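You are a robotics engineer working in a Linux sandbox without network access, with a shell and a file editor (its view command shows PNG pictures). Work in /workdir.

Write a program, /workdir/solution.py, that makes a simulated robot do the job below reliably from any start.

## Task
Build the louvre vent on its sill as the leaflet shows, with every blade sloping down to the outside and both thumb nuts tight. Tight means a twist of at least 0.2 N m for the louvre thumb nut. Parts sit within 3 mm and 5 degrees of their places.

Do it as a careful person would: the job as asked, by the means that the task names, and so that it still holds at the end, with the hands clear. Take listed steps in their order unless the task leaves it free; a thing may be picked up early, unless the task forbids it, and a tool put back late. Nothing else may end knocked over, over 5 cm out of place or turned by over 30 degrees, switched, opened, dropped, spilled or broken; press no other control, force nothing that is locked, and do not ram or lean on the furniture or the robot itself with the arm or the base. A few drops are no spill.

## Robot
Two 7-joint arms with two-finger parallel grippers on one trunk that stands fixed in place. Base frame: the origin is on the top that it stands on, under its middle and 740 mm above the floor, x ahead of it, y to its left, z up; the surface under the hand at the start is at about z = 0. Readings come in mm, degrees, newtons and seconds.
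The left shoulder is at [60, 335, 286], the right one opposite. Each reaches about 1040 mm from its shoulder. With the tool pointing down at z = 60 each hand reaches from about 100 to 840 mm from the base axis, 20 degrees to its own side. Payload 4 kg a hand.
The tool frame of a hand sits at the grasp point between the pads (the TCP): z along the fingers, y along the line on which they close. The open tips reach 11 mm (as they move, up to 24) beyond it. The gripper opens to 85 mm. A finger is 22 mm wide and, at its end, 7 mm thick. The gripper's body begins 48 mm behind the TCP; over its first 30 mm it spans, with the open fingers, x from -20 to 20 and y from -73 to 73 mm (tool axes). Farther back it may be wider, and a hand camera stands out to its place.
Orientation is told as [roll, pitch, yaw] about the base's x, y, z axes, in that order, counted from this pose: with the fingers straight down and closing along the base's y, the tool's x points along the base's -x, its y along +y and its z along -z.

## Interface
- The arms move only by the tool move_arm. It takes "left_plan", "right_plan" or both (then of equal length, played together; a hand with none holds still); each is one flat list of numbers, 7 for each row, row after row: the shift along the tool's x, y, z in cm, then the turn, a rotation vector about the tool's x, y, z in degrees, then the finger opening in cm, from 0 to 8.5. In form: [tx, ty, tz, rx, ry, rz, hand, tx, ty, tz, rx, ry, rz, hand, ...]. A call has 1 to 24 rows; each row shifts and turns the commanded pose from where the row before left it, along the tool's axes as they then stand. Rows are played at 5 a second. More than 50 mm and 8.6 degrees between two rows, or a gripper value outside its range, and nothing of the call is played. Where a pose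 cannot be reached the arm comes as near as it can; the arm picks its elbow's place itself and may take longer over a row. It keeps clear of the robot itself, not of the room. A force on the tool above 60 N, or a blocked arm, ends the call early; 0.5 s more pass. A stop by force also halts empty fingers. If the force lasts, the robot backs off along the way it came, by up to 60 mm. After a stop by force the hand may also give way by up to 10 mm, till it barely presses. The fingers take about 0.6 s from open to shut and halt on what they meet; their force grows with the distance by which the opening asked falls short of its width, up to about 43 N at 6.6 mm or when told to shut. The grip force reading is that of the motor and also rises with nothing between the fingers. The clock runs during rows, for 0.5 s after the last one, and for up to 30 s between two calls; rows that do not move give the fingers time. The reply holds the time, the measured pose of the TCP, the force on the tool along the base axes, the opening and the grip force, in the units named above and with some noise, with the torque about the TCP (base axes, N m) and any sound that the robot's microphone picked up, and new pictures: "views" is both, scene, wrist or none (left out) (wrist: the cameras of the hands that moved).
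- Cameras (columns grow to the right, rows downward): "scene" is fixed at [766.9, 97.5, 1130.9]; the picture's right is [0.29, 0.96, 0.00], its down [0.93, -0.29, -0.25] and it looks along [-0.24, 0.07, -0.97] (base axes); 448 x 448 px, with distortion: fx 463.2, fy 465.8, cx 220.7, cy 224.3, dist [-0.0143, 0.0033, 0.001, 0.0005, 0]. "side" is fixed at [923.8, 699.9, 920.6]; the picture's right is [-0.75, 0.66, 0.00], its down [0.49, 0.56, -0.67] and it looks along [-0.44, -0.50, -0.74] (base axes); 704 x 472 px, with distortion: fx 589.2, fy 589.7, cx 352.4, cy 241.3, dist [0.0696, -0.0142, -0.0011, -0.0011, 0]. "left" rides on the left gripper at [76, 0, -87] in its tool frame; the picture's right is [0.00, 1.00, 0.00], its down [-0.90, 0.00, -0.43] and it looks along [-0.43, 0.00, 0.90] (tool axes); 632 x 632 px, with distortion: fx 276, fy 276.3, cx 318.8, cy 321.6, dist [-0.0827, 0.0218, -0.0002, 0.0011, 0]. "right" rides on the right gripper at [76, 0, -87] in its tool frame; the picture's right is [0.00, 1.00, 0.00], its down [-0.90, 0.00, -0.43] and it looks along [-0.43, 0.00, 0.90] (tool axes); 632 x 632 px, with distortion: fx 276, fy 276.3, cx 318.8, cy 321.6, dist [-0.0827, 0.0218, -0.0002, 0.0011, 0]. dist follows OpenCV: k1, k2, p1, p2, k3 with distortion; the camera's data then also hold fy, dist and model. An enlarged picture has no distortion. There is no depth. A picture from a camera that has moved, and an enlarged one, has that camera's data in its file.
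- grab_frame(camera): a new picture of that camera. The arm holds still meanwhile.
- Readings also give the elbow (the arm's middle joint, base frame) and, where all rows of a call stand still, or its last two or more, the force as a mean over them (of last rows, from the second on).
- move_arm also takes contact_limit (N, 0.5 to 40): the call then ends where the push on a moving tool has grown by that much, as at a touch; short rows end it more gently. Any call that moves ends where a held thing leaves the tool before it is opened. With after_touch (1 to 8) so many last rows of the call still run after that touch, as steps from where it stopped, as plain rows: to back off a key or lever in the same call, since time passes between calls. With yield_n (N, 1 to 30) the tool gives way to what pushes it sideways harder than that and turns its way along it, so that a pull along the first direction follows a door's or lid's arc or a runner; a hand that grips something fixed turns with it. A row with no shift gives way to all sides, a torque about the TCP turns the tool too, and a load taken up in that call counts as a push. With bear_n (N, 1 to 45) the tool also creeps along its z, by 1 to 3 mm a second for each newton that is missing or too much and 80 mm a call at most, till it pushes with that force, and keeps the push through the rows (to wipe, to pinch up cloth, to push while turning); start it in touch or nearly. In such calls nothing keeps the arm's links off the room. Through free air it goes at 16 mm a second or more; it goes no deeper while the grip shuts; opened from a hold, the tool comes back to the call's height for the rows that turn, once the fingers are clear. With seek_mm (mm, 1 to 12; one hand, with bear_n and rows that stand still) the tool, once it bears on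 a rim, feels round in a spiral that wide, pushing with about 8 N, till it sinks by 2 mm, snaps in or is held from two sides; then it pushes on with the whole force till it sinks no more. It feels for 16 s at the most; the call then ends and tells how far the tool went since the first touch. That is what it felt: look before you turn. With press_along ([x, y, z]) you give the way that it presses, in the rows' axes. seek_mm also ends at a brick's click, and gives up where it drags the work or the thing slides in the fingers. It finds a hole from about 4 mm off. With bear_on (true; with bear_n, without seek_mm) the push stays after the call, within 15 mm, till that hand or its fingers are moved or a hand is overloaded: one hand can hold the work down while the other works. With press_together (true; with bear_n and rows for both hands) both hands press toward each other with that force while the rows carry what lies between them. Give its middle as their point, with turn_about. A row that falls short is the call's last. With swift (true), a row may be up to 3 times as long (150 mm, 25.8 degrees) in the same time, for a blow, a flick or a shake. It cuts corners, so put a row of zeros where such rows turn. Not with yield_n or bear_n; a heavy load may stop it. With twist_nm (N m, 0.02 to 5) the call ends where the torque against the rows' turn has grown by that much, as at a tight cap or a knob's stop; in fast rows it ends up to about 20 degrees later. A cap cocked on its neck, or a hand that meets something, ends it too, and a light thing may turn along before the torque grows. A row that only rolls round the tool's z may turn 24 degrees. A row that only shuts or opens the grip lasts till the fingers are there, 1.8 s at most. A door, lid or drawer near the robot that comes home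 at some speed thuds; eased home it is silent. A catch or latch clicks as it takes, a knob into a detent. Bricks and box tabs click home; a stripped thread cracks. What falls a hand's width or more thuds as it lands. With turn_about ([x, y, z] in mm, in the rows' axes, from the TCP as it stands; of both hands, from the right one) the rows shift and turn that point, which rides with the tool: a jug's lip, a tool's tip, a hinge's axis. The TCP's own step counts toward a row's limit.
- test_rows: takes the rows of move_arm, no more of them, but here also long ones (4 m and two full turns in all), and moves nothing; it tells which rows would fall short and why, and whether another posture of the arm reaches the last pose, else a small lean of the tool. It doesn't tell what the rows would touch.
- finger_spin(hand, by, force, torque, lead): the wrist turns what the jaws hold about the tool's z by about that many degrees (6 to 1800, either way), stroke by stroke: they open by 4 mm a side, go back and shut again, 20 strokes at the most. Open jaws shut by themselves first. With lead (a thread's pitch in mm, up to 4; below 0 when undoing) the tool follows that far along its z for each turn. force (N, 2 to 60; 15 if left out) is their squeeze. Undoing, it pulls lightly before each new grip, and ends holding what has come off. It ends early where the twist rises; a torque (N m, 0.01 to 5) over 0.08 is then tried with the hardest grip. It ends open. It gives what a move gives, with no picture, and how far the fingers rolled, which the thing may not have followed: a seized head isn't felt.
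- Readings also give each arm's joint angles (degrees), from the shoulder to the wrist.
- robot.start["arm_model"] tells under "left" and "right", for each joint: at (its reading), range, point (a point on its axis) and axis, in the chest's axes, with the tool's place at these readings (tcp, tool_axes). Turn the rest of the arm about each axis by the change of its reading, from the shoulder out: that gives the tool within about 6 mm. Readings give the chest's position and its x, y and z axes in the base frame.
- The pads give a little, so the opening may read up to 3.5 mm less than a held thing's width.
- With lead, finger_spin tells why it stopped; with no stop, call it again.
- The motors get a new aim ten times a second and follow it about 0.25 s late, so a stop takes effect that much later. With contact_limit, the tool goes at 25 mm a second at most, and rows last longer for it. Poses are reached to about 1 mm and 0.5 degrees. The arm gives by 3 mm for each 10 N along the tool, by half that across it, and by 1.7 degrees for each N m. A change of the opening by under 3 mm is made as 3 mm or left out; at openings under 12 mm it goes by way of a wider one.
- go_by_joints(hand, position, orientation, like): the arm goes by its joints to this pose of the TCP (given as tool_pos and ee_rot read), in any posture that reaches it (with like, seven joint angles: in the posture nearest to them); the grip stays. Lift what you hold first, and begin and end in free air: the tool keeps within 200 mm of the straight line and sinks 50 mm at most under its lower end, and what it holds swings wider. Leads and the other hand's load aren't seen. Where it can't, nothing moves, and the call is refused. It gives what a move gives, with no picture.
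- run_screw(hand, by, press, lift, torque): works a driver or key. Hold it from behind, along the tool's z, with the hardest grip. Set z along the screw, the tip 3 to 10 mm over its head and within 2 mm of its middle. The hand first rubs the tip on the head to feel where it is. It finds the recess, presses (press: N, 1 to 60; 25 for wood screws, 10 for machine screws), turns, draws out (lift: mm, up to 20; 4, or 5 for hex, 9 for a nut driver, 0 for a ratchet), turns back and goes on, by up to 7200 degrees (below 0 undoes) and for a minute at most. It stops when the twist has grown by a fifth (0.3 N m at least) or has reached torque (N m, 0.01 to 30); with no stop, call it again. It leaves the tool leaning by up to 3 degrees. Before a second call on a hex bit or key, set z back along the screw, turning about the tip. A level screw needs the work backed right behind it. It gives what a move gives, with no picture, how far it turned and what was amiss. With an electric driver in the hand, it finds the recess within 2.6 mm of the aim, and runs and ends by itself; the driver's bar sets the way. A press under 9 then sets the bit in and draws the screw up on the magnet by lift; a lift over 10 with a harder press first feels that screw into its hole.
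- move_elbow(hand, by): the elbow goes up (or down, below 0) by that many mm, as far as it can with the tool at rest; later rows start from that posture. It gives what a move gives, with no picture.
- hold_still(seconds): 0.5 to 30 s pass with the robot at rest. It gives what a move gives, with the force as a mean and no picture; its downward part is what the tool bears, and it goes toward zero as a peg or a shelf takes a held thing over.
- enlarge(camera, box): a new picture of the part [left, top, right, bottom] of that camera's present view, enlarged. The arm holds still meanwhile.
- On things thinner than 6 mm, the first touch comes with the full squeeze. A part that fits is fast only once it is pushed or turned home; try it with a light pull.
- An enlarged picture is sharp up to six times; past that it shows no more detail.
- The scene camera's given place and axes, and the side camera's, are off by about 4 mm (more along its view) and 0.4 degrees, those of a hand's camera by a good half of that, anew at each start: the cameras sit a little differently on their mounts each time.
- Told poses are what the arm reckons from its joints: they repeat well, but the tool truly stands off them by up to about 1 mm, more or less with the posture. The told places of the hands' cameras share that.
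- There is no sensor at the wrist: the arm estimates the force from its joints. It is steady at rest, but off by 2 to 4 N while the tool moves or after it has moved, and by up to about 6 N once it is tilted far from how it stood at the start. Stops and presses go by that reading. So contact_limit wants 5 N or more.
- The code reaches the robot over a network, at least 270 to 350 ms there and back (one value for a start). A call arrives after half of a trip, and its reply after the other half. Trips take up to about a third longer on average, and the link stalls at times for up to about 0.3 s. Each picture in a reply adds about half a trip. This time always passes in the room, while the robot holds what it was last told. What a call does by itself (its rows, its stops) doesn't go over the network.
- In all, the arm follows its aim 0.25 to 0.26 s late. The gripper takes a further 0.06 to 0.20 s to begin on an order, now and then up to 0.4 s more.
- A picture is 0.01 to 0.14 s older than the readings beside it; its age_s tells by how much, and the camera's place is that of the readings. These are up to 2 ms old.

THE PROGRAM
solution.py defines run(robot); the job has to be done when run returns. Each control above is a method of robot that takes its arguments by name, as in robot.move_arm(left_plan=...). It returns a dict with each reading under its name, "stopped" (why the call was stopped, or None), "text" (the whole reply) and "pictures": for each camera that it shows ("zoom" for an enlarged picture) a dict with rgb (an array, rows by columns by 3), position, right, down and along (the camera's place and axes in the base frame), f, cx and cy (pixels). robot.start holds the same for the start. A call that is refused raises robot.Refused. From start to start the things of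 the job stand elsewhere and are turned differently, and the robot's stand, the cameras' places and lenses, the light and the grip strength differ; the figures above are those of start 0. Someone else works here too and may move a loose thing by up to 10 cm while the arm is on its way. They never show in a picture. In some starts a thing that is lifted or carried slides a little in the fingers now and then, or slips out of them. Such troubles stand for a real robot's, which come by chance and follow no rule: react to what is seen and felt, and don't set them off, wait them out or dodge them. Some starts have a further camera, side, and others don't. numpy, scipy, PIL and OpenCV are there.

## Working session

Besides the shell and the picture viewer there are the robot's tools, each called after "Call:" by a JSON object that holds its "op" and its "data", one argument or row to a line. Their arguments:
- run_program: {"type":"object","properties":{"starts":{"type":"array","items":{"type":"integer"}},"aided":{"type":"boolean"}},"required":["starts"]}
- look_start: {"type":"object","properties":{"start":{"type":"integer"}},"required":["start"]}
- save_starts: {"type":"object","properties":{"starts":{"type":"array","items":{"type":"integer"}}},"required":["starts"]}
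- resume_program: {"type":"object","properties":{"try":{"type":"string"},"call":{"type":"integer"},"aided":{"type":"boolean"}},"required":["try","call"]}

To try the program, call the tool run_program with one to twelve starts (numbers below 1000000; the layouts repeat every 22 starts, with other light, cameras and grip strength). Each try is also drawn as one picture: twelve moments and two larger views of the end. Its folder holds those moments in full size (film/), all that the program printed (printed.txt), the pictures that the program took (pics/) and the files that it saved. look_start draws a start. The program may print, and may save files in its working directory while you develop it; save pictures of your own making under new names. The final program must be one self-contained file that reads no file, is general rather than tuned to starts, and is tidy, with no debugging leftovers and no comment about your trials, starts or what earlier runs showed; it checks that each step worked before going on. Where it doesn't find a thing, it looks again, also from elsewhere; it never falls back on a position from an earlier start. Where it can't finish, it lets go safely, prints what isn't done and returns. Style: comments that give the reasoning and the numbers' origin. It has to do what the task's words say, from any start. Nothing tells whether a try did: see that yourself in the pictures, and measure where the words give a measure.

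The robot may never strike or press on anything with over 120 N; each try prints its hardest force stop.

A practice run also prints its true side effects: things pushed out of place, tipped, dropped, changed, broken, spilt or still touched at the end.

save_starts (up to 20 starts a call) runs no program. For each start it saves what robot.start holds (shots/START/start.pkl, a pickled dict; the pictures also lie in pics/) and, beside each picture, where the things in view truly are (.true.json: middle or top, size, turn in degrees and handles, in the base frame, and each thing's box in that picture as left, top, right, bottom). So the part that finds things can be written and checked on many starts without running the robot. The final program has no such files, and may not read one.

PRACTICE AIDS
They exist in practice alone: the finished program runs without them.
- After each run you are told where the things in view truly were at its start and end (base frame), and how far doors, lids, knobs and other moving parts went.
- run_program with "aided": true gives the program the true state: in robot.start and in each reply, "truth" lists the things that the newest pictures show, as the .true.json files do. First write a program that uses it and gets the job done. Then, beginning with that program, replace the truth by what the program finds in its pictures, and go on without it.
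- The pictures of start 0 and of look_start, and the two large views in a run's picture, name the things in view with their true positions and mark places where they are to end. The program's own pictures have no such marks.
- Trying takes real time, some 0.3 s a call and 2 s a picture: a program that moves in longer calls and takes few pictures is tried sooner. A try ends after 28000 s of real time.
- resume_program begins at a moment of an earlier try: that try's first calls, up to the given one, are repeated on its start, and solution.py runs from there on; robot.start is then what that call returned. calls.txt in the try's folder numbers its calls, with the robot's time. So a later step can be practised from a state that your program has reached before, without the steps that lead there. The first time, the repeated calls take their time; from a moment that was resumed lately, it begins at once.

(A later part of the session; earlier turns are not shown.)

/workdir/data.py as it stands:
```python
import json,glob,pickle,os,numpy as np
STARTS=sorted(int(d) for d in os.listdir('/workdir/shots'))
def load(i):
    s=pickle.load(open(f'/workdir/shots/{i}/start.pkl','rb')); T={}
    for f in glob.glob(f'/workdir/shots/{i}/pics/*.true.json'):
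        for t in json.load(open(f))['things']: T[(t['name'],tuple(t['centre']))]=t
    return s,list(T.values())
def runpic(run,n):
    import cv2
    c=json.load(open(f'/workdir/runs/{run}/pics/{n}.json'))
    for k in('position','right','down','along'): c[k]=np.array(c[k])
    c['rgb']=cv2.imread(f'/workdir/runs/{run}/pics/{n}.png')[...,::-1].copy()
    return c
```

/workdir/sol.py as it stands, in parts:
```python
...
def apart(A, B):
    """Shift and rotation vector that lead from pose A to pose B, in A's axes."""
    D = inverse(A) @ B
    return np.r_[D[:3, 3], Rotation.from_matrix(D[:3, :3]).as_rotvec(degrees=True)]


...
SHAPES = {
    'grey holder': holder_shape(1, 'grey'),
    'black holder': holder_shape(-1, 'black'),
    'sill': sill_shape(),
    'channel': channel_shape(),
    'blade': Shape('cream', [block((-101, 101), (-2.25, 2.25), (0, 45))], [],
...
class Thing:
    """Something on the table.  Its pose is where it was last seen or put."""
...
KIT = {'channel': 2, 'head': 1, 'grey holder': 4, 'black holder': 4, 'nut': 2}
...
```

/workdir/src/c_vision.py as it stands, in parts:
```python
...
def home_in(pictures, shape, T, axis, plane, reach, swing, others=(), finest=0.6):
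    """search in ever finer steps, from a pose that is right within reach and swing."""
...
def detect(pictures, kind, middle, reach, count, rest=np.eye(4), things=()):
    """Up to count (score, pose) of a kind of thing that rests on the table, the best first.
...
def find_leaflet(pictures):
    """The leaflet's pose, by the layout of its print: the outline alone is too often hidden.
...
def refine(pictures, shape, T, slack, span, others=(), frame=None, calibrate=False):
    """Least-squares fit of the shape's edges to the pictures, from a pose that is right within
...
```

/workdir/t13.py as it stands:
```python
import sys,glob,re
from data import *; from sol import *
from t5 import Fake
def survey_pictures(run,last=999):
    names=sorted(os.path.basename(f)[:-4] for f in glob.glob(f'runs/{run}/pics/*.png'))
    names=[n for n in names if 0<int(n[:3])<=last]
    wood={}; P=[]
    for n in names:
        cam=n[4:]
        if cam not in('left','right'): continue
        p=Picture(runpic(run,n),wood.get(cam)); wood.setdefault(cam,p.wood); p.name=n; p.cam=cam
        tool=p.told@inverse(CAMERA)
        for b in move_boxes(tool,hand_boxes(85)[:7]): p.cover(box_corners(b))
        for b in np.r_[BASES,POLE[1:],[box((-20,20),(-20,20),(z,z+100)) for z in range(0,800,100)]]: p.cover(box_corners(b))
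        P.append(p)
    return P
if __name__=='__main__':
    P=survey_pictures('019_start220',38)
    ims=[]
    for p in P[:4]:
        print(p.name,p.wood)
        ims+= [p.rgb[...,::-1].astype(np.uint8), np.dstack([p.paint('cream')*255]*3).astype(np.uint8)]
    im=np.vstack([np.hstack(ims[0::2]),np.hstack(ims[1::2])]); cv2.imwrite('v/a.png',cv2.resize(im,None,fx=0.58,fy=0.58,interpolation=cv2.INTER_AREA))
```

Call:
{"op": "run_program", "data": {
  "starts": [222,224,226,227,229,231,232,234,235,238,240,241]
}}

```text
start 222: the simulator could not run this start; take another

start 224: the simulator could not run this start; take another

start 226: the program did not end by itself; ended at 91 s after 25 calls; force stops 0; side effects: none; picture: runs/020_start226/film.png
truly, at the start (base frame, mm): blade holder middle [298.0, -160.0, 20.0], turned 27.0 degrees; blade holder middle [458.0, 84.0, 20.0], turned 55.0 degrees; louvre blade middle [394.0, -48.0, 31.0], turned 50.0 degrees; blade holder middle [103.0, -240.0, 20.0], turned 57.0 degrees; blade holder middle [531.0, 152.0, 20.0], turned 61.0 degrees; louvre blade middle [367.0, -26.0, 31.0], turned 50.0 degrees; blade holder middle [153.0, -119.0, 20.0], turned 46.0 degrees; blade holder middle [429.0, 146.0, 20.0], turned 37.0 degrees; louvre blade middle [340.0, -4.0, 31.0], turned 50.0 degrees; blade holder middle [186.0, -172.0, 20.0], turned 7.0 degrees; blade holder middle [463.0, 205.0, 20.0], turned 40.0 degrees; louvre blade middle [313.0, 19.0, 31.0], turned 50.0 degrees; louvre head middle [469.0, 392.0, 6.0], turned 107.0 degrees; jamb channel middle [71.0, -87.0, 80.0], turned 22.0 degrees; jamb channel middle [347.0, 341.0, 80.0], turned -136.0 degrees; louvre thumb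 nut middle [21.0, -174.0, 8.0], turned 8.0 degrees
truly, at the end (base frame, mm): blade holder middle [298.0, -160.0, 20.0], turned 27.0 degrees; blade holder middle [458.0, 84.0, 20.0], turned 55.0 degrees; louvre blade middle [394.0, -48.0, 31.0], turned 50.0 degrees; blade holder middle [103.0, -240.0, 20.0], turned 57.0 degrees; blade holder middle [531.0, 152.0, 20.0], turned 61.0 degrees; louvre blade middle [367.0, -26.0, 31.0], turned 50.0 degrees; blade holder middle [153.0, -119.0, 20.0], turned 46.0 degrees; blade holder middle [429.0, 146.0, 20.0], turned 37.0 degrees; louvre blade middle [340.0, -4.0, 31.0], turned 50.0 degrees; blade holder middle [186.0, -172.0, 20.0], turned 7.0 degrees; blade holder middle [463.0, 205.0, 20.0], turned 40.0 degrees; louvre blade middle [313.0, 19.0, 31.0], turned 50.0 degrees; louvre head middle [469.0, 392.0, 6.0], turned 107.0 degrees; jamb channel middle [71.0, -87.0, 80.0], turned 22.0 degrees; jamb channel middle [347.0, 341.0, 80.0], turned -136.0 degrees; louvre thumb nut middle [21.0, -174.0, 8.0], turned 8.0 degrees
.05, 0.36, 0.08] gap 85.1 0.0 
#2 9s go_by_joints right {'dq': 0} [330.5, -604.2, 339.0] [-0.7, -6.5, 88.9] F [2.5, -0.3, 1.9] M [0.02, 0.39, 0.1] gap 85.1 0.1 
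#3 16s go_by_joints right {'dq': 11} [117.3, -655.5, 380.3] [0.0, -0.1, -179.8] F [3.0, 0.3, 1.2] M [0.07, 0.54, -0.09] gap 85.1 0.0 
#4 23s go_by_joints left {'dq': 2} [234.9, 174.5, 363.0] [-0.2, 7.9, 135.0] F [-1.1, -0.1, -2.0] M [0.07, -0.14, 0.11] gap 85.1 0.0 
#5 grab_frame left
#6 27s go_by_joints left {'dq': 6} [417.4, 330.7, 363.6] [0.3, 7.8, -179.9] F [-1.6, -1.6, -1.9] M [0.19, -0.39, -0.05] gap 85.1 0.1 
#7 grab_frame left
#8 32s go_by_joints left {'dq': 14} [116.4, 655.0, 379.8] [0.1, 0.0, 180.0] F [-0.2, -0.7, -1.6] M [0.14, -0.06, -0.05] gap 85.1 0.0 
#9 36s go_by_joints right {'dq': 1} [325.4, -424.1, 376.3] [1.7, 3.4, -157.5] F [1.7, 0.2, 0.8] M [0.0, 0.19, -0.06] gap 85.1 0.0 
#10 39s go_by_joints right {'dq': 2} [235.1, -174.7, 363.5] [0.3, 8.0, -135.0] F [3.1, -0.9, -0.3] M [0.08, 0.46, -0.04] gap 85.1 0.0 
#11 grab_frame right
#12 43s go_by_joints right {'dq': 6} [417.1, -330.1, 363.2] [-0.3, 7.9, 179.8] F [0.6, 3.2, 1.4] M [-0.52, 0.17, -0.24] gap 85.1 0.1 
#13 grab_frame right
    sill 0.46 [227.34  87.11   0.     0.     0.    44.93]
#14 51s go_by_joints right {'dq': 13} [116.6, -654.9, 379.5] [0.1, 0.0, -179.8] F [3.3, -1.1, 1.2] M [0.16, 0.43, -0.11] gap 85.1 0.1 
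#15 55s go_by_joints left {'dq': 1} [337.9, 384.0, 360.1] [-2.3, 3.2, 157.6] F [-0.4, 0.2, -0.2] M [0.02, -0.01, 0.12] gap 85.1 0.0 
#16 59s go_by_joints left {'dq': 3} [184.6, 129.9, 332.1] [-0.2, 7.9, 134.9] F [-0.3, 0.4, -1.0] M [0.11, -0.01, 0.02] gap 85.1 0.2 
#17 grab_frame left
#18 65s go_by_joints left {'dq': 9} [287.1, 122.3, 330.8] [-14.1, -16.6, -89.0] F [-1.7, -0.7, 0.3] M [0.18, -0.3, 0.08] gap 85.1 0.1 
#19 grab_frame left
#20 75s go_by_joints left {'dq': 1} [215.9, 29.2, 333.8] [7.3, -18.8, 44.2] F [-0.3, -0.1, -2.5] M [0.24, -0.12, -0.12] gap 85.1 0.1 
#21 grab_frame left
#22 81s go_by_joints left {'dq': 0} [282.8, 84.8, 334.6] [0.0, -19.8, 179.9] F [-0.1, -0.1, -0.7] M [0.14, 0.07, -0.01] gap 85.1 0.1 
#23 grab_frame left
    calibration left [0.9, 0.55] [226.15  85.89  -0.19  -0.     0.    44.97] [ 2.59  0.75 -4.34 -0.03  0.05  0.01]
#24 87s go_by_joints left {'dq': 2} [376.7, 421.9, 354.6] [8.3, -5.4, 179.6] F [-0.5, -1.0, -0.6] M [0.16, -0.1, 0.11] gap 85.1 0.0 
#25 91s go_by_joints left {'dq': 15} [116.3, 655.0, 380.0] [0.0, 0.1, 179.9] F [-0.2, -0.5, -1.0] M [0.21, -0.14, 0.03] gap 85.1 0.0

start 227: the simulator could not run this start; take another

start 229: the program ran to its end; ended at 246 s after 38 calls; force stops 0; side effects: none; picture: runs/020_start229/film.png
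truly, at the start (base frame, mm): blade holder middle [577.0, -55.0, 20.0], turned 111.0 degrees; blade holder middle [344.0, 140.0, 20.0], turned 130.0 degrees; louvre blade middle [460.0, 59.0, 31.0], turned 142.0 degrees; blade holder middle [623.0, -134.0, 20.0], turned 102.0 degrees; blade holder middle [289.0, 178.0, 20.0], turned 118.0 degrees; louvre blade middle [439.0, 32.0, 31.0], turned 142.0 degrees; blade holder middle [472.0, -271.0, 20.0], turned 158.0 degrees; blade holder middle [184.0, 72.0, 20.0], turned 128.0 degrees; louvre blade middle [417.0, 4.0, 31.0], turned 142.0 degrees; blade holder middle [535.0, -110.0, 20.0], turned 143.0 degrees; blade holder middle [229.0, 139.0, 20.0], turned 159.0 degrees; louvre blade middle [396.0, -23.0, 31.0], turned 142.0 degrees; louvre head middle [170.0, 201.0, 6.0], turned -144.0 degrees; jamb channel middle [563.0, -309.0, 80.0], turned 170.0 degrees; jamb channel middle [115.0, -77.0, 80.0], turned -77.0 degrees; louvre thumb nut middle [703.0, -221.0, 8.0], turned 163.0 degrees
truly, at the end (base frame, mm): blade holder middle [577.0, -55.0, 20.0], turned 111.0 degrees; blade holder middle [344.0, 140.0, 20.0], turned 130.0 degrees; louvre blade middle [460.0, 59.0, 31.0], turned 142.0 degrees; blade holder middle [623.0, -134.0, 20.0], turned 102.0 degrees; blade holder middle [289.0, 178.0, 20.0], turned 118.0 degrees; louvre blade middle [439.0, 32.0, 31.0], turned 142.0 degrees; blade holder middle [472.0, -271.0, 20.0], turned 158.0 degrees; blade holder middle [184.0, 72.0, 20.0], turned 128.0 degrees; louvre blade middle [417.0, 4.0, 31.0], turned 142.0 degrees; blade holder middle [535.0, -110.0, 20.0], turned 143.0 degrees; blade holder middle [229.0, 139.0, 20.0], turned 159.0 degrees;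 louvre blade middle [396.0, -23.0, 31.0], turned 142.0 degrees; louvre head middle [170.0, 201.0, 6.0], turned -144.0 degrees; jamb channel middle [563.0, -309.0, 80.0], turned 170.0 degrees; jamb channel middle [115.0, -77.0, 80.0], turned -77.0 degrees; louvre thumb nut middle [703.0, -221.0, 8.0], turned 163.0 degrees
                                                                                                                                                                                                                                                                                                                                                                                                                                                                                                                                                                                                                                                                                                                                                                                                                                                                                                                                                                                                                                                                                                                                                                                                                                                                                                                                                                                                                                                                                                                                                                                                                                                                                                                                                                                                                                                                                                                                                                                                                                                                                                                                                            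                                                                                                                                                                                                                                                                                                                                                                                                            
 wall 1224 cpu 156 MB 1081

start 231: the simulator could not run this start; take another

start 232: the program did not end by itself; ended at 140 s after 35 calls; force stops 0; side effects: none; picture: runs/020_start232/film.png
truly, at the start (base frame, mm): blade holder middle [532.0, -23.0, 20.0], turned 126.0 degrees; blade holder middle [576.0, 374.0, 20.0], turned 103.0 degrees; louvre blade middle [566.0, 195.0, 31.0], turned 93.0 degrees; blade holder middle [566.0, -90.0, 20.0], turned 96.0 degrees; blade holder middle [527.0, 452.0, 20.0], turned 94.0 degrees; louvre blade middle [531.0, 193.0, 31.0], turned 93.0 degrees; blade holder middle [343.0, -14.0, 20.0], turned 112.0 degrees; blade holder middle [467.0, 347.0, 20.0], turned 94.0 degrees; louvre blade middle [496.0, 192.0, 31.0], turned 93.0 degrees; blade holder middle [438.0, -18.0, 20.0], turned 124.0 degrees; blade holder middle [418.0, 472.0, 20.0], turned 81.0 degrees; louvre blade middle [461.0, 190.0, 31.0], turned 93.0 degrees; louvre head middle [363.0, 578.0, 6.0], turned 174.0 degrees; jamb channel middle [367.0, -95.0, 80.0], turned 76.0 degrees; jamb channel middle [314.0, 431.0, 80.0], turned -95.0 degrees; louvre thumb nut middle [544.0, -176.0, 8.0], turned 82.0 degrees
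truly, at the end (base frame, mm): blade holder middle [532.0, -23.0, 20.0], turned 126.0 degrees; blade holder middle [576.0, 374.0, 20.0], turned 103.0 degrees; louvre blade middle [566.0, 195.0, 31.0], turned 93.0 degrees; blade holder middle [566.0, -90.0, 20.0], turned 96.0 degrees; blade holder middle [527.0, 452.0, 20.0], turned 94.0 degrees; louvre blade middle [531.0, 193.0, 31.0], turned 93.0 degrees; blade holder middle [343.0, -14.0, 20.0], turned 112.0 degrees; blade holder middle [467.0, 347.0, 20.0], turned 94.0 degrees; louvre blade middle [496.0, 192.0, 31.0], turned 93.0 degrees; blade holder middle [438.0, -18.0, 20.0], turned 124.0 degrees; blade holder middle [418.0, 472.0, 20.0], turned 81.0 degrees; louvre blade middle [461.0, 190.0, 31.0], turned 93.0 degrees; louvre head middle [363.0, 578.0, 6.0], turned 174.0 degrees; jamb channel middle [367.0, -95.0, 80.0], turned 76.0 degrees; jamb channel middle [314.0, 431.0, 80.0], turned -95.0 degrees; louvre thumb nut middle [544.0, -176.0, 8.0], turned 82.0 degrees
5, 0.06] gap 85.2 0.0 
#11 30s go_by_joints right {'dq': 1} [325.7, -424.0, 375.6] [1.9, 3.6, -157.5] F [0.9, -1.9, -0.8] M [0.16, 0.12, -0.11] gap 85.2 0.2 
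#12 34s go_by_joints right {'dq': 2} [235.4, -174.3, 363.2] [0.1, 7.7, -135.0] F [1.8, -2.1, -1.9] M [0.33, 0.11, -0.09] gap 85.2 0.1 
#13 grab_frame right
#14 37s go_by_joints right {'dq': 7} [417.1, -330.9, 362.9] [-0.1, 8.1, 179.8] F [1.2, 0.7, -0.4] M [-0.04, 0.19, -0.14] gap 85.2 0.1 
#15 grab_frame right
    sill 0.45 [350. 169.   0.   0.   0.  90.]
#16 46s go_by_joints right {'dq': 17} [116.4, -655.1, 379.7] [0.1, 0.0, -179.8] F [1.1, -0.9, -0.7] M [0.27, 0.11, 0.01] gap 85.2 0.0 
#17 51s go_by_joints left {'dq': 2} [308.4, 213.6, 331.9] [-0.1, 7.7, 135.2] F [0.7, 0.1, 0.5] M [0.04, 0.23, 0.07] gap 85.2 0.0 
#18 grab_frame left
#19 60s go_by_joints left {'dq': 1} [339.3, 225.6, 333.8] [-7.4, -19.4, -44.2] F [-0.1, -0.7, 0.1] M [0.15, -0.15, 0.04] gap 85.2 0.1 
#20 grab_frame left
#21 67s go_by_joints left {'dq': 10} [330.2, 183.8, 321.5] [0.9, -1.7, 178.5] F [-0.9, 0.5, 1.4] M [-0.03, -0.02, -0.03] gap 85.2 0.0 
#22 73s go_by_joints left {'dq': 4} [338.9, 112.7, 333.9] [7.5, -19.2, 44.1] F [-0.4, 0.9, 1.0] M [-0.38, 0.1, -0.05] gap 85.2 0.2 
#23 grab_frame left
#24 90s go_by_joints left {'dq': 2} [366.7, 225.4, 333.9] [7.2, -19.0, -135.9] F [-0.8, -1.4, 0.6] M [0.17, -0.36, -0.06] gap 85.2 0.1 
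#25 grab_frame left
    calibration left [0.86, 0.61] [350.11 170.55   0.28   0.     0.    90.07] [-0.93  0.37  1.07 -0.04  0.03 -0.04]
#26 99s go_by_joints left {'dq': 16} [116.7, 654.8, 379.7] [0.3, 0.1, -179.9] F [0.4, -1.0, 1.1] M [0.31, 0.07, 0.13] gap 85.2 0.1 
#27 105s go_by_joints right {'dq': 1} [481.3, -397.3, 362.1] [4.5, 1.6, -157.3] F [0.1, -1.8, -1.3] M [0.3, 0.11, -0.1] gap 85.2 0.1 
#28 109s go_by_joints right {'dq': 2} [308.2, 126.2, 331.9] [0.1, 8.0, -135.2] F [0.5, -2.5, 0.0] M [0.36, 0.21, 0.01] gap 85.2 0.0 
#29 grab_frame right
#30 117s go_by_joints right {'dq': 1} [303.6, 190.5, 550.0] [17.5, -21.4, -1.7] F [1.2, -1.5, -1.8] M [0.22, -0.07, 0.13] gap 85.2 0.0 
#31 120s go_by_joints right {'dq': 2} [282.8, 215.4, 326.0] [-20.2, -11.9, 45.8] F [0.4, 0.7, -1.3] M [-0.04, -0.14, -0.04] gap 85.2 0.1 
#32 grab_frame right
#33 124s go_by_joints right {'dq': 2} [324.4, 128.1, 639.4] [5.3, -33.9, 24.4] F [0.7, 0.0, -2.4] M [0.13, -0.14, -0.07] gap 85.2 0.1 
#34 132s go_by_joints right {'dq': 1} [350.0, 91.1, 559.0] [-3.0, 20.1, -120.4] F [0.6, -0.9, -0.1] M [0.11, 0.11, 0.11] gap 85.2 0.0

start 234: the simulator could not run this start; take another

start 235: the program did not end by itself; ended at 107 s after 29 calls; force stops 0; side effects: none; picture: runs/020_start235/film.png
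truly, at the start (base frame, mm): blade holder middle [601.0, -147.0, 20.0], turned 132.0 degrees; blade holder middle [398.0, 140.0, 20.0], turned 131.0 degrees; louvre blade middle [496.0, -6.0, 31.0], turned 134.0 degrees; blade holder middle [679.0, -203.0, 20.0], turned 122.0 degrees; blade holder middle [328.0, 191.0, 20.0], turned 121.0 degrees; louvre blade middle [471.0, -30.0, 31.0], turned 134.0 degrees; blade holder middle [519.0, -195.0, 20.0], turned 117.0 degrees; blade holder middle [181.0, 7.0, 20.0], turned 137.0 degrees; louvre blade middle [446.0, -54.0, 31.0], turned 134.0 degrees; blade holder middle [555.0, -269.0, 20.0], turned 137.0 degrees; blade holder middle [230.0, 87.0, 20.0], turned 119.0 degrees; louvre blade middle [421.0, -79.0, 31.0], turned 134.0 degrees; louvre head middle [92.0, 197.0, 6.0], turned -149.0 degrees; jamb channel middle [475.0, -331.0, 80.0], turned 102.0 degrees; jamb channel middle [127.0, 72.0, 80.0], turned -49.0 degrees; louvre thumb nut middle [734.0, -306.0, 8.0], turned 137.0 degrees
truly, at the end (base frame, mm): blade holder middle [601.0, -147.0, 20.0], turned 132.0 degrees; blade holder middle [398.0, 140.0, 20.0], turned 131.0 degrees; louvre blade middle [496.0, -6.0, 31.0], turned 134.0 degrees; blade holder middle [679.0, -203.0, 20.0], turned 122.0 degrees; blade holder middle [328.0, 191.0, 20.0], turned 121.0 degrees; louvre blade middle [471.0, -30.0, 31.0], turned 134.0 degrees; blade holder middle [519.0, -195.0, 20.0], turned 117.0 degrees; blade holder middle [181.0, 7.0, 20.0], turned 137.0 degrees; louvre blade middle [446.0, -54.0, 31.0], turned 134.0 degrees; blade holder middle [555.0, -269.0, 20.0], turned 137.0 degrees; blade holder middle [230.0, 87.0, 20.0], turned 119.0 degrees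; louvre blade middle [421.0, -79.0, 31.0], turned 134.0 degrees; louvre head middle [92.0, 197.0, 6.0], turned -149.0 degrees; jamb channel middle [475.0, -331.0, 80.0], turned 102.0 degrees; jamb channel middle [127.0, 72.0, 80.0], turned -49.0 degrees; louvre thumb nut middle [734.0, -306.0, 8.0], turned 137.0 degrees
 0.1 
#5 grab_frame left
#6 26s go_by_joints left {'dq': 6} [417.1, 330.2, 363.5] [0.1, 8.1, -179.8] F [-0.7, 0.5, 0.5] M [-0.15, -0.17, 0.08] gap 85.0 0.0 
#7 grab_frame left
#8 31s go_by_joints left {'dq': 15} [116.5, 655.0, 379.5] [0.1, 0.0, 179.8] F [0.5, -1.6, 2.2] M [0.29, 0.08, 0.15] gap 85.0 0.1 
#9 35s go_by_joints right {'dq': 0} [324.9, -424.5, 376.5] [1.4, 3.9, -157.6] F [-1.0, -1.6, -1.4] M [0.17, -0.44, 0.16] gap 85.0 0.0 
#10 38s go_by_joints right {'dq': 1} [235.1, -174.5, 363.5] [0.0, 7.9, -134.9] F [0.1, -0.8, -0.6] M [0.41, -0.2, 0.1] gap 85.0 0.1 
#11 grab_frame right
#12 41s go_by_joints right {'dq': 5} [417.3, -330.4, 362.8] [-0.3, 7.9, 179.9] F [-0.4, -1.2, 0.6] M [-0.03, 0.07, 0.16] gap 85.0 0.1 
#13 grab_frame right
    sill 0.36 [ 338.88 -128.12    0.      0.      0.    134.93]
#14 50s go_by_joints right {'dq': 17} [117.1, -654.6, 379.9] [0.2, -0.1, -179.9] F [1.3, -1.6, 0.9] M [0.28, 0.03, 0.16] gap 85.0 0.1 
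#15 54s go_by_joints left {'dq': 3} [456.7, 399.8, 359.2] [-3.9, 2.1, 157.4] F [-0.1, 0.1, -0.5] M [-0.21, 0.08, 0.09] gap 85.0 0.0 
#16 58s go_by_joints left {'dq': 1} [296.1, -81.5, 332.4] [-0.2, 7.9, 134.8] F [-0.5, -0.7, -0.4] M [0.13, 0.01, 0.24] gap 85.0 0.0 
#17 grab_frame left
#18 67s go_by_joints left {'dq': 0} [254.5, -244.0, 589.6] [-17.2, -37.9, -33.0] F [-3.7, 1.8, 1.1] M [-0.03, -0.23, 0.53] gap 85.0 0.0 
#19 69s go_by_joints left {'dq': 2} [270.6, -170.5, 325.6] [20.0, -11.9, -45.9] F [1.0, 0.5, -0.3] M [-0.1, 0.26, 0.15] gap 85.0 0.0 
#20 grab_frame left
#21 73s go_by_joints left {'dq': 2} [300.3, -111.3, 401.3] [11.7, -21.5, -19.8] F [-0.2, 0.7, 0.9] M [-0.22, -0.15, 0.04] gap 85.0 0.0 
#22 79s go_by_joints left {'dq': 1} [344.5, -86.4, 465.7] [-12.9, 6.2, 94.0] F [-2.2, -2.0, -0.4] M [0.23, -0.26, 0.2] gap 85.0 0.1 
#23 84s go_by_joints left {'dq': 2} [382.9, -57.6, 556.4] [22.4, 2.4, -157.0] F [-1.7, -1.0, 0.9] M [0.15, -0.27, 0.17] gap 85.0 0.0 
#24 88s go_by_joints left {'dq': 2} [398.8, -88.9, 330.9] [-14.1, -16.3, -89.1] F [-0.1, -1.4, 1.2] M [0.22, 0.01, 0.11] gap 85.0 0.0 
#25 grab_frame left
#26 92s go_by_joints left {'dq': 1} [334.7, -103.1, 444.6] [9.7, -16.1, -144.9] F [-0.1, -0.2, -0.1] M [-0.04, 0.13, 0.11] gap 85.0 0.1 
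#27 100s go_by_joints left {'dq': 0} [270.7, -80.9, 325.9] [-19.7, -11.8, 45.9] F [-2.0, 1.5, 1.0] M [-0.28, -0.03, 0.11] gap 85.0 0.0 
#28 grab_frame left
    calibration left [0.84, 0.54] [ 339.02 -127.33   -0.11   -0.     -0.    134.96] [-2.29  0.   -2.3   0.03 -0.07  0.24]

start 238: the simulator could not run this start; take another

start 240: the simulator could not run this start; take another

start 241: the program did not end by itself; ended at 182 s after 40 calls; force stops 0; side effects: none; picture: runs/020_start241/film.png
truly, at the start (base frame, mm): blade holder middle [627.0, -90.0, 20.0], turned 143.0 degrees; blade holder middle [349.0, 64.0, 20.0], turned 116.0 degrees; louvre blade middle [516.0, 1.0, 31.0], turned 140.0 degrees; blade holder middle [671.0, -222.0, 20.0], turned 161.0 degrees; blade holder middle [325.0, 118.0, 20.0], turned 134.0 degrees; louvre blade middle [493.0, -26.0, 31.0], turned 140.0 degrees; blade holder middle [508.0, -222.0, 20.0], turned 159.0 degrees; blade holder middle [261.0, 68.0, 20.0], turned 147.0 degrees; louvre blade middle [471.0, -53.0, 31.0], turned 140.0 degrees; blade holder middle [571.0, -249.0, 20.0], turned 171.0 degrees; blade holder middle [331.0, 201.0, 20.0], turned 137.0 degrees; louvre blade middle [448.0, -80.0, 31.0], turned 140.0 degrees; louvre head middle [130.0, 140.0, 6.0], turned -127.0 degrees; jamb channel middle [480.0, -293.0, 80.0], turned 125.0 degrees; jamb channel middle [197.0, 34.0, 80.0], turned -11.0 degrees; louvre thumb nut middle [736.0, -203.0, 8.0], turned 136.0 degrees
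truly, at the end (base frame, mm): blade holder middle [627.0, -90.0, 20.0], turned 143.0 degrees; blade holder middle [349.0, 64.0, 20.0], turned 116.0 degrees; louvre blade middle [516.0, 1.0, 31.0], turned 140.0 degrees; blade holder middle [671.0, -222.0, 20.0], turned 161.0 degrees; blade holder middle [325.0, 118.0, 20.0], turned 134.0 degrees; louvre blade middle [493.0, -26.0, 31.0], turned 140.0 degrees; blade holder middle [508.0, -222.0, 20.0], turned 159.0 degrees; blade holder middle [261.0, 68.0, 20.0], turned 147.0 degrees; louvre blade middle [471.0, -53.0, 31.0], turned 140.0 degrees; blade holder middle [571.0, -249.0, 20.0], turned 171.0 degrees; blade holder middle [331.0, 201.0, 20.0], turned 137.0 degrees; louvre blade middle [448.0, -80.0, 31.0], turned 140.0 degrees; louvre head middle [130.0, 140.0, 6.0], turned -127.0 degrees; jamb channel middle [480.0, -293.0, 80.0], turned 125.0 degrees; jamb channel middle [197.0, 34.0, 80.0], turned -11.0 degrees; louvre thumb nut middle [736.0, -203.0, 8.0], turned 136.0 degrees
.0, 0.1] M [-0.05, -0.08, -0.01] gap 85.1 0.1 
#17 grab_frame left
#18 60s go_by_joints left {'dq': 5} [312.2, -100.2, 579.9] [-12.8, -30.5, 0.7] F [1.5, 0.6, -0.4] M [-0.17, -0.01, -0.05] gap 85.1 0.1 
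#19 63s go_by_joints left {'dq': 2} [271.3, -169.6, 325.5] [20.0, -11.9, -45.9] F [0.0, 1.7, 3.0] M [-0.3, 0.16, 0.05] gap 85.1 0.0 
#20 grab_frame left
#21 67s go_by_joints left {'dq': 2} [299.9, -114.1, 397.9] [12.0, -20.8, -19.9] F [-0.6, -0.7, -0.7] M [-0.07, -0.21, 0.01] gap 85.1 0.1 
#22 73s go_by_joints left {'dq': 1} [358.0, -79.9, 401.6] [-5.3, 3.5, 115.5] F [-0.7, 0.0, 0.1] M [-0.1, -0.15, 0.01] gap 85.1 0.1 
#23 80s go_by_joints left {'dq': 2} [423.0, -45.9, 439.0] [2.4, -15.6, -113.6] F [0.4, -0.2, -0.2] M [-0.07, -0.05, 0.04] gap 85.1 0.1 
#24 83s go_by_joints left {'dq': 0} [399.4, -87.6, 330.4] [-14.3, -16.0, -89.0] F [-0.6, 0.4, -1.0] M [-0.03, -0.05, 0.11] gap 85.1 0.1 
#25 grab_frame left
#26 93s go_by_joints left {'dq': 0} [328.4, -98.2, 430.5] [16.1, 15.3, 169.4] F [-0.2, 1.2, -0.5] M [-0.25, -0.1, -0.16] gap 85.1 0.0 
#27 100s go_by_joints left {'dq': 0} [272.2, -79.6, 325.8] [-19.7, -11.9, 45.8] F [-0.2, 1.4, 0.7] M [-0.24, -0.03, -0.05] gap 85.1 0.1 
#28 grab_frame left
    calibration left [0.91, 0.57] [ 338.11 -127.4    -0.11    0.     -0.    134.93] [-0.25  3.5  -2.88 -0.05  0.05 -0.11]
#29 105s go_by_joints left {'dq': 2} [447.1, 402.2, 348.6] [-8.9, -8.2, 114.3] F [0.8, -1.5, 0.6] M [0.31, -0.03, 0.02] gap 85.1 0.0 
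#30 109s go_by_joints left {'dq': 9} [116.6, 654.6, 380.2] [-0.1, 0.0, 180.0] F [1.2, -0.6, -0.1] M [0.13, 0.07, 0.05] gap 85.1 0.0 
#31 113s go_by_joints right {'dq': 5} [343.4, -449.9, 356.4] [1.6, 3.6, -157.3] F [1.5, -0.8, 1.3] M [0.13, -0.02, -0.07] gap 85.1 0.2 
#32 116s go_by_joints right {'dq': 1} [295.4, -170.1, 331.8] [-0.1, 7.8, -135.0] F [1.3, -0.9, 1.0] M [0.28, 0.0, 0.09] gap 85.1 0.1 
#33 grab_frame right
#34 125s go_by_joints right {'dq': 17} [270.0, -80.5, 326.0] [-19.7, -11.9, 45.8] F [1.5, 1.1, -0.3] M [0.12, -0.08, 0.02] gap 85.1 0.0 
#35 grab_frame right
#36 133s go_by_joints right {'dq': 2} [316.6, -124.2, 311.4] [-0.5, -5.2, -114.3] F [0.9, -0.4, 0.8] M [0.13, 0.09, 0.06] gap 85.1 0.1 
#37 140s go_by_joints right {'dq': 3} [398.0, -162.7, 330.2] [14.0, -16.4, 88.9] F [-0.9, -0.1, 0.9] M [0.0, -0.14, -0.14] gap 85.1 0.1 
#38 grab_frame right
#39 181s go_by_joints right {'dq': 1} [326.7, -68.8, 333.3] [-7.2, -19.0, -44.5] F [-1.0, 0.3, -0.2] M [0.0, -0.31, 0.07] gap 85.1 0.1 
#40 grab_frame right
```

```bash
cd /workdir; free -m; nproc; dmesg 2>/dev/null | tail -5; cat /sys/fs/cgroup/memory.events /sys/fs/cgroup/memory.max /sys/fs/cgroup/memory.peak 2>/dev/null; ps aux --sort=-rss | head -8 | cut -c1-200; ls runs | grep 020; df -h /workdir | tail -1; du -sh runs; grep -v "^#" runs/020_start229/printed.txt | head -14 | cut -c1-200
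```

```text
               total        used        free      shared  buff/cache   available
Mem:            3984         348        3614          13         240        3636
Swap:              0           0           0
2
USER       PID %CPU %MEM    VSZ   RSS TTY      STAT START   TIME COMMAND
root         1  0.2  0.3  65652 13420 ?        S<Ll 00:05   0:52 /process_api --firecracker-init --addr 0.0.0.0:2024 --max-ws-buffer-size 32768 --block-local-connections --log-vsock-port 5002 --contro
agent    12143  0.0  0.1   7112  4224 ?        R    06:05   0:00 ps aux --sort=-rss
agent    12145  0.0  0.0   7696  3276 ?        S    06:05   0:00 cut -c1-200
agent      433  0.0  0.0   6004  3260 ?        Ss   00:05   0:00 bash /dev/fd/3
agent    12134  0.0  0.0   6004  3252 ?        S    06:05   0:00 bash /dev/fd/3
agent    12144  0.0  0.0   7696  3216 ?        S    06:05   0:00 head -8
020_start222
020_start224
020_start226
020_start227
020_start229
020_start231
020_start232
020_start234
020_start235
020_start238
020_start240
020_start241
/dev/vda        252G  2.2G   79G   3% /
463M	runs
    sill 0.37 [ 337.88 -127.13    0.      0.      0.    135.15]
    calibration left [0.92, 0.62] [ 337.83 -128.08   -0.58    0.     -0.    134.87] [ 0.32 -1.09  1.29 -0.21 -0.06 -0.28]
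    calibration right [0.92, 0.65] [ 338.26 -127.16   -0.39    0.     -0.    135.04] [-0.73  0.84 -1.07  0.04  0.18  0.16]
    leaflet 1.88 [ 460.39 -513.31    0.      0.     -0.    142.2 ]
    rack 0.76 [426.17  18.5    0.     0.     0.   -38.68]
    channel [0.7, 0.57, 0.13]
    head [0.72, 0.26]
    grey holder [0.59, 0.57, 0.53, 0.52, 0.25]
    black holder [0.74, 0.7, 0.69, 0.67, 0.36]
    nut [0.71, 0.62, 0.19]
    locate blade 0.65 0.92 [ 1.28 -0.    0.    0.   -0.    0.73]
    locate blade 0.69 0.96 [ 0.74 -0.1   0.    0.   -0.    0.69]
    locate blade 0.65 0.87 [0.28 0.16 0.   0.   0.   0.76]
    locate blade 0.59 0.89 [-0.21 -0.06  0.    0.   -0.    0.7 ]
```

```bash
cd /workdir && cat > t16.py <<'EOF'
from t13 import *
import resource,time
def mem(s): print(s,resource.getrusage(0).ru_maxrss//1024,'MB',round(time.process_time(),1),'s',flush=True)
mem('import')
for run in sys.argv[1:]:
    P=survey_pictures(run,60)[:12]; mem('pics')
    f=detect(P[:4],'sill',(350,0),550,1); print([(round(s,2),apart(np.eye(4),T)[[0,1,5]].round(1)) for s,T in f]); S=f[0][1]; things=[Thing('sill',S)]; mem('sill')
    for cam in('left','right'):
        Q=[p for p in P if p.cam==cam]
        T = home_in(Q, SHAPES['sill'], S, Z, (X, Y), 9, 2, finest=1.5)[1]
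        T, share = refine(Q, SHAPES['sill'], T, (5, 5, 0.5, 0, 0, 2), 8, calibrate=True); print(share,apart(np.eye(4),T),apart(Q[0].told,Q[0].frame))
    mem('cal')
    f=find_leaflet(P); print(f[0][0],apart(np.eye(4),f[0][1])); things.append(Thing('leaflet',f[0][1])); mem('leaflet')
    for kind,n in [('rack',1),*KIT.items()]:
        f=detect(P,kind,(350,0,0),560,n+1,things=things); print(kind,[(round(s,2),*apart(np.eye(4),T)[[0,1,5]].round().astype(int).tolist()) for s,T in f])
        things+=[Thing(kind,T) for s,T in f[:n]]
    mem('parts')
EOF
OMP_NUM_THREADS=1 python3 t16.py 019_start220
```

```text
import 85 MB 0.5 s
pics 219 MB 0.8 s
[(0.45, array([353., 169.,  90.]))]
sill 409 MB 4.0 s
0.8812803891890368 [350.36 170.91  -0.08   0.    -0.    89.97] [-3.03  2.41  0.65 -0.04  0.2   0.14]
0.7714696771909436 [350.5  170.66  -0.23   0.     0.    89.95] [-1.23  2.34  0.87 -0.17  0.43  0.11]
cal 588 MB 5.5 s
1.8406559 [266.68 -48.9    0.     0.    -0.    89.36]
leaflet 705 MB 8.4 s
rack [(0.72, 526, 139, 96)]
channel [(0.6, 358, -48, 120), (0.6, 455, 296, -81), (0.22, 370, -84, 30)]
head [(0.69, 311, 530, -17), (0.09, 780, 5, 173)]
grey holder [(0.56, 573, 444, 74), (0.56, 425, 384, 90), (0.56, 330, 387, 124), (0.52, 546, 354, 83), (0.23, 9, 319, 44)]
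black holder [(0.71, 568, -13, 82), (0.69, 491, -37, 102), (0.65, 427, -42, 76), (0.63, 548, -108, 96), (0.22, -160, 6, 110)]
nut [(0.7, 477, -139, 0), (0.6, 381, -114, -30), (0.21, -8, 341, 30)]
parts 1077 MB 23.1 s
```

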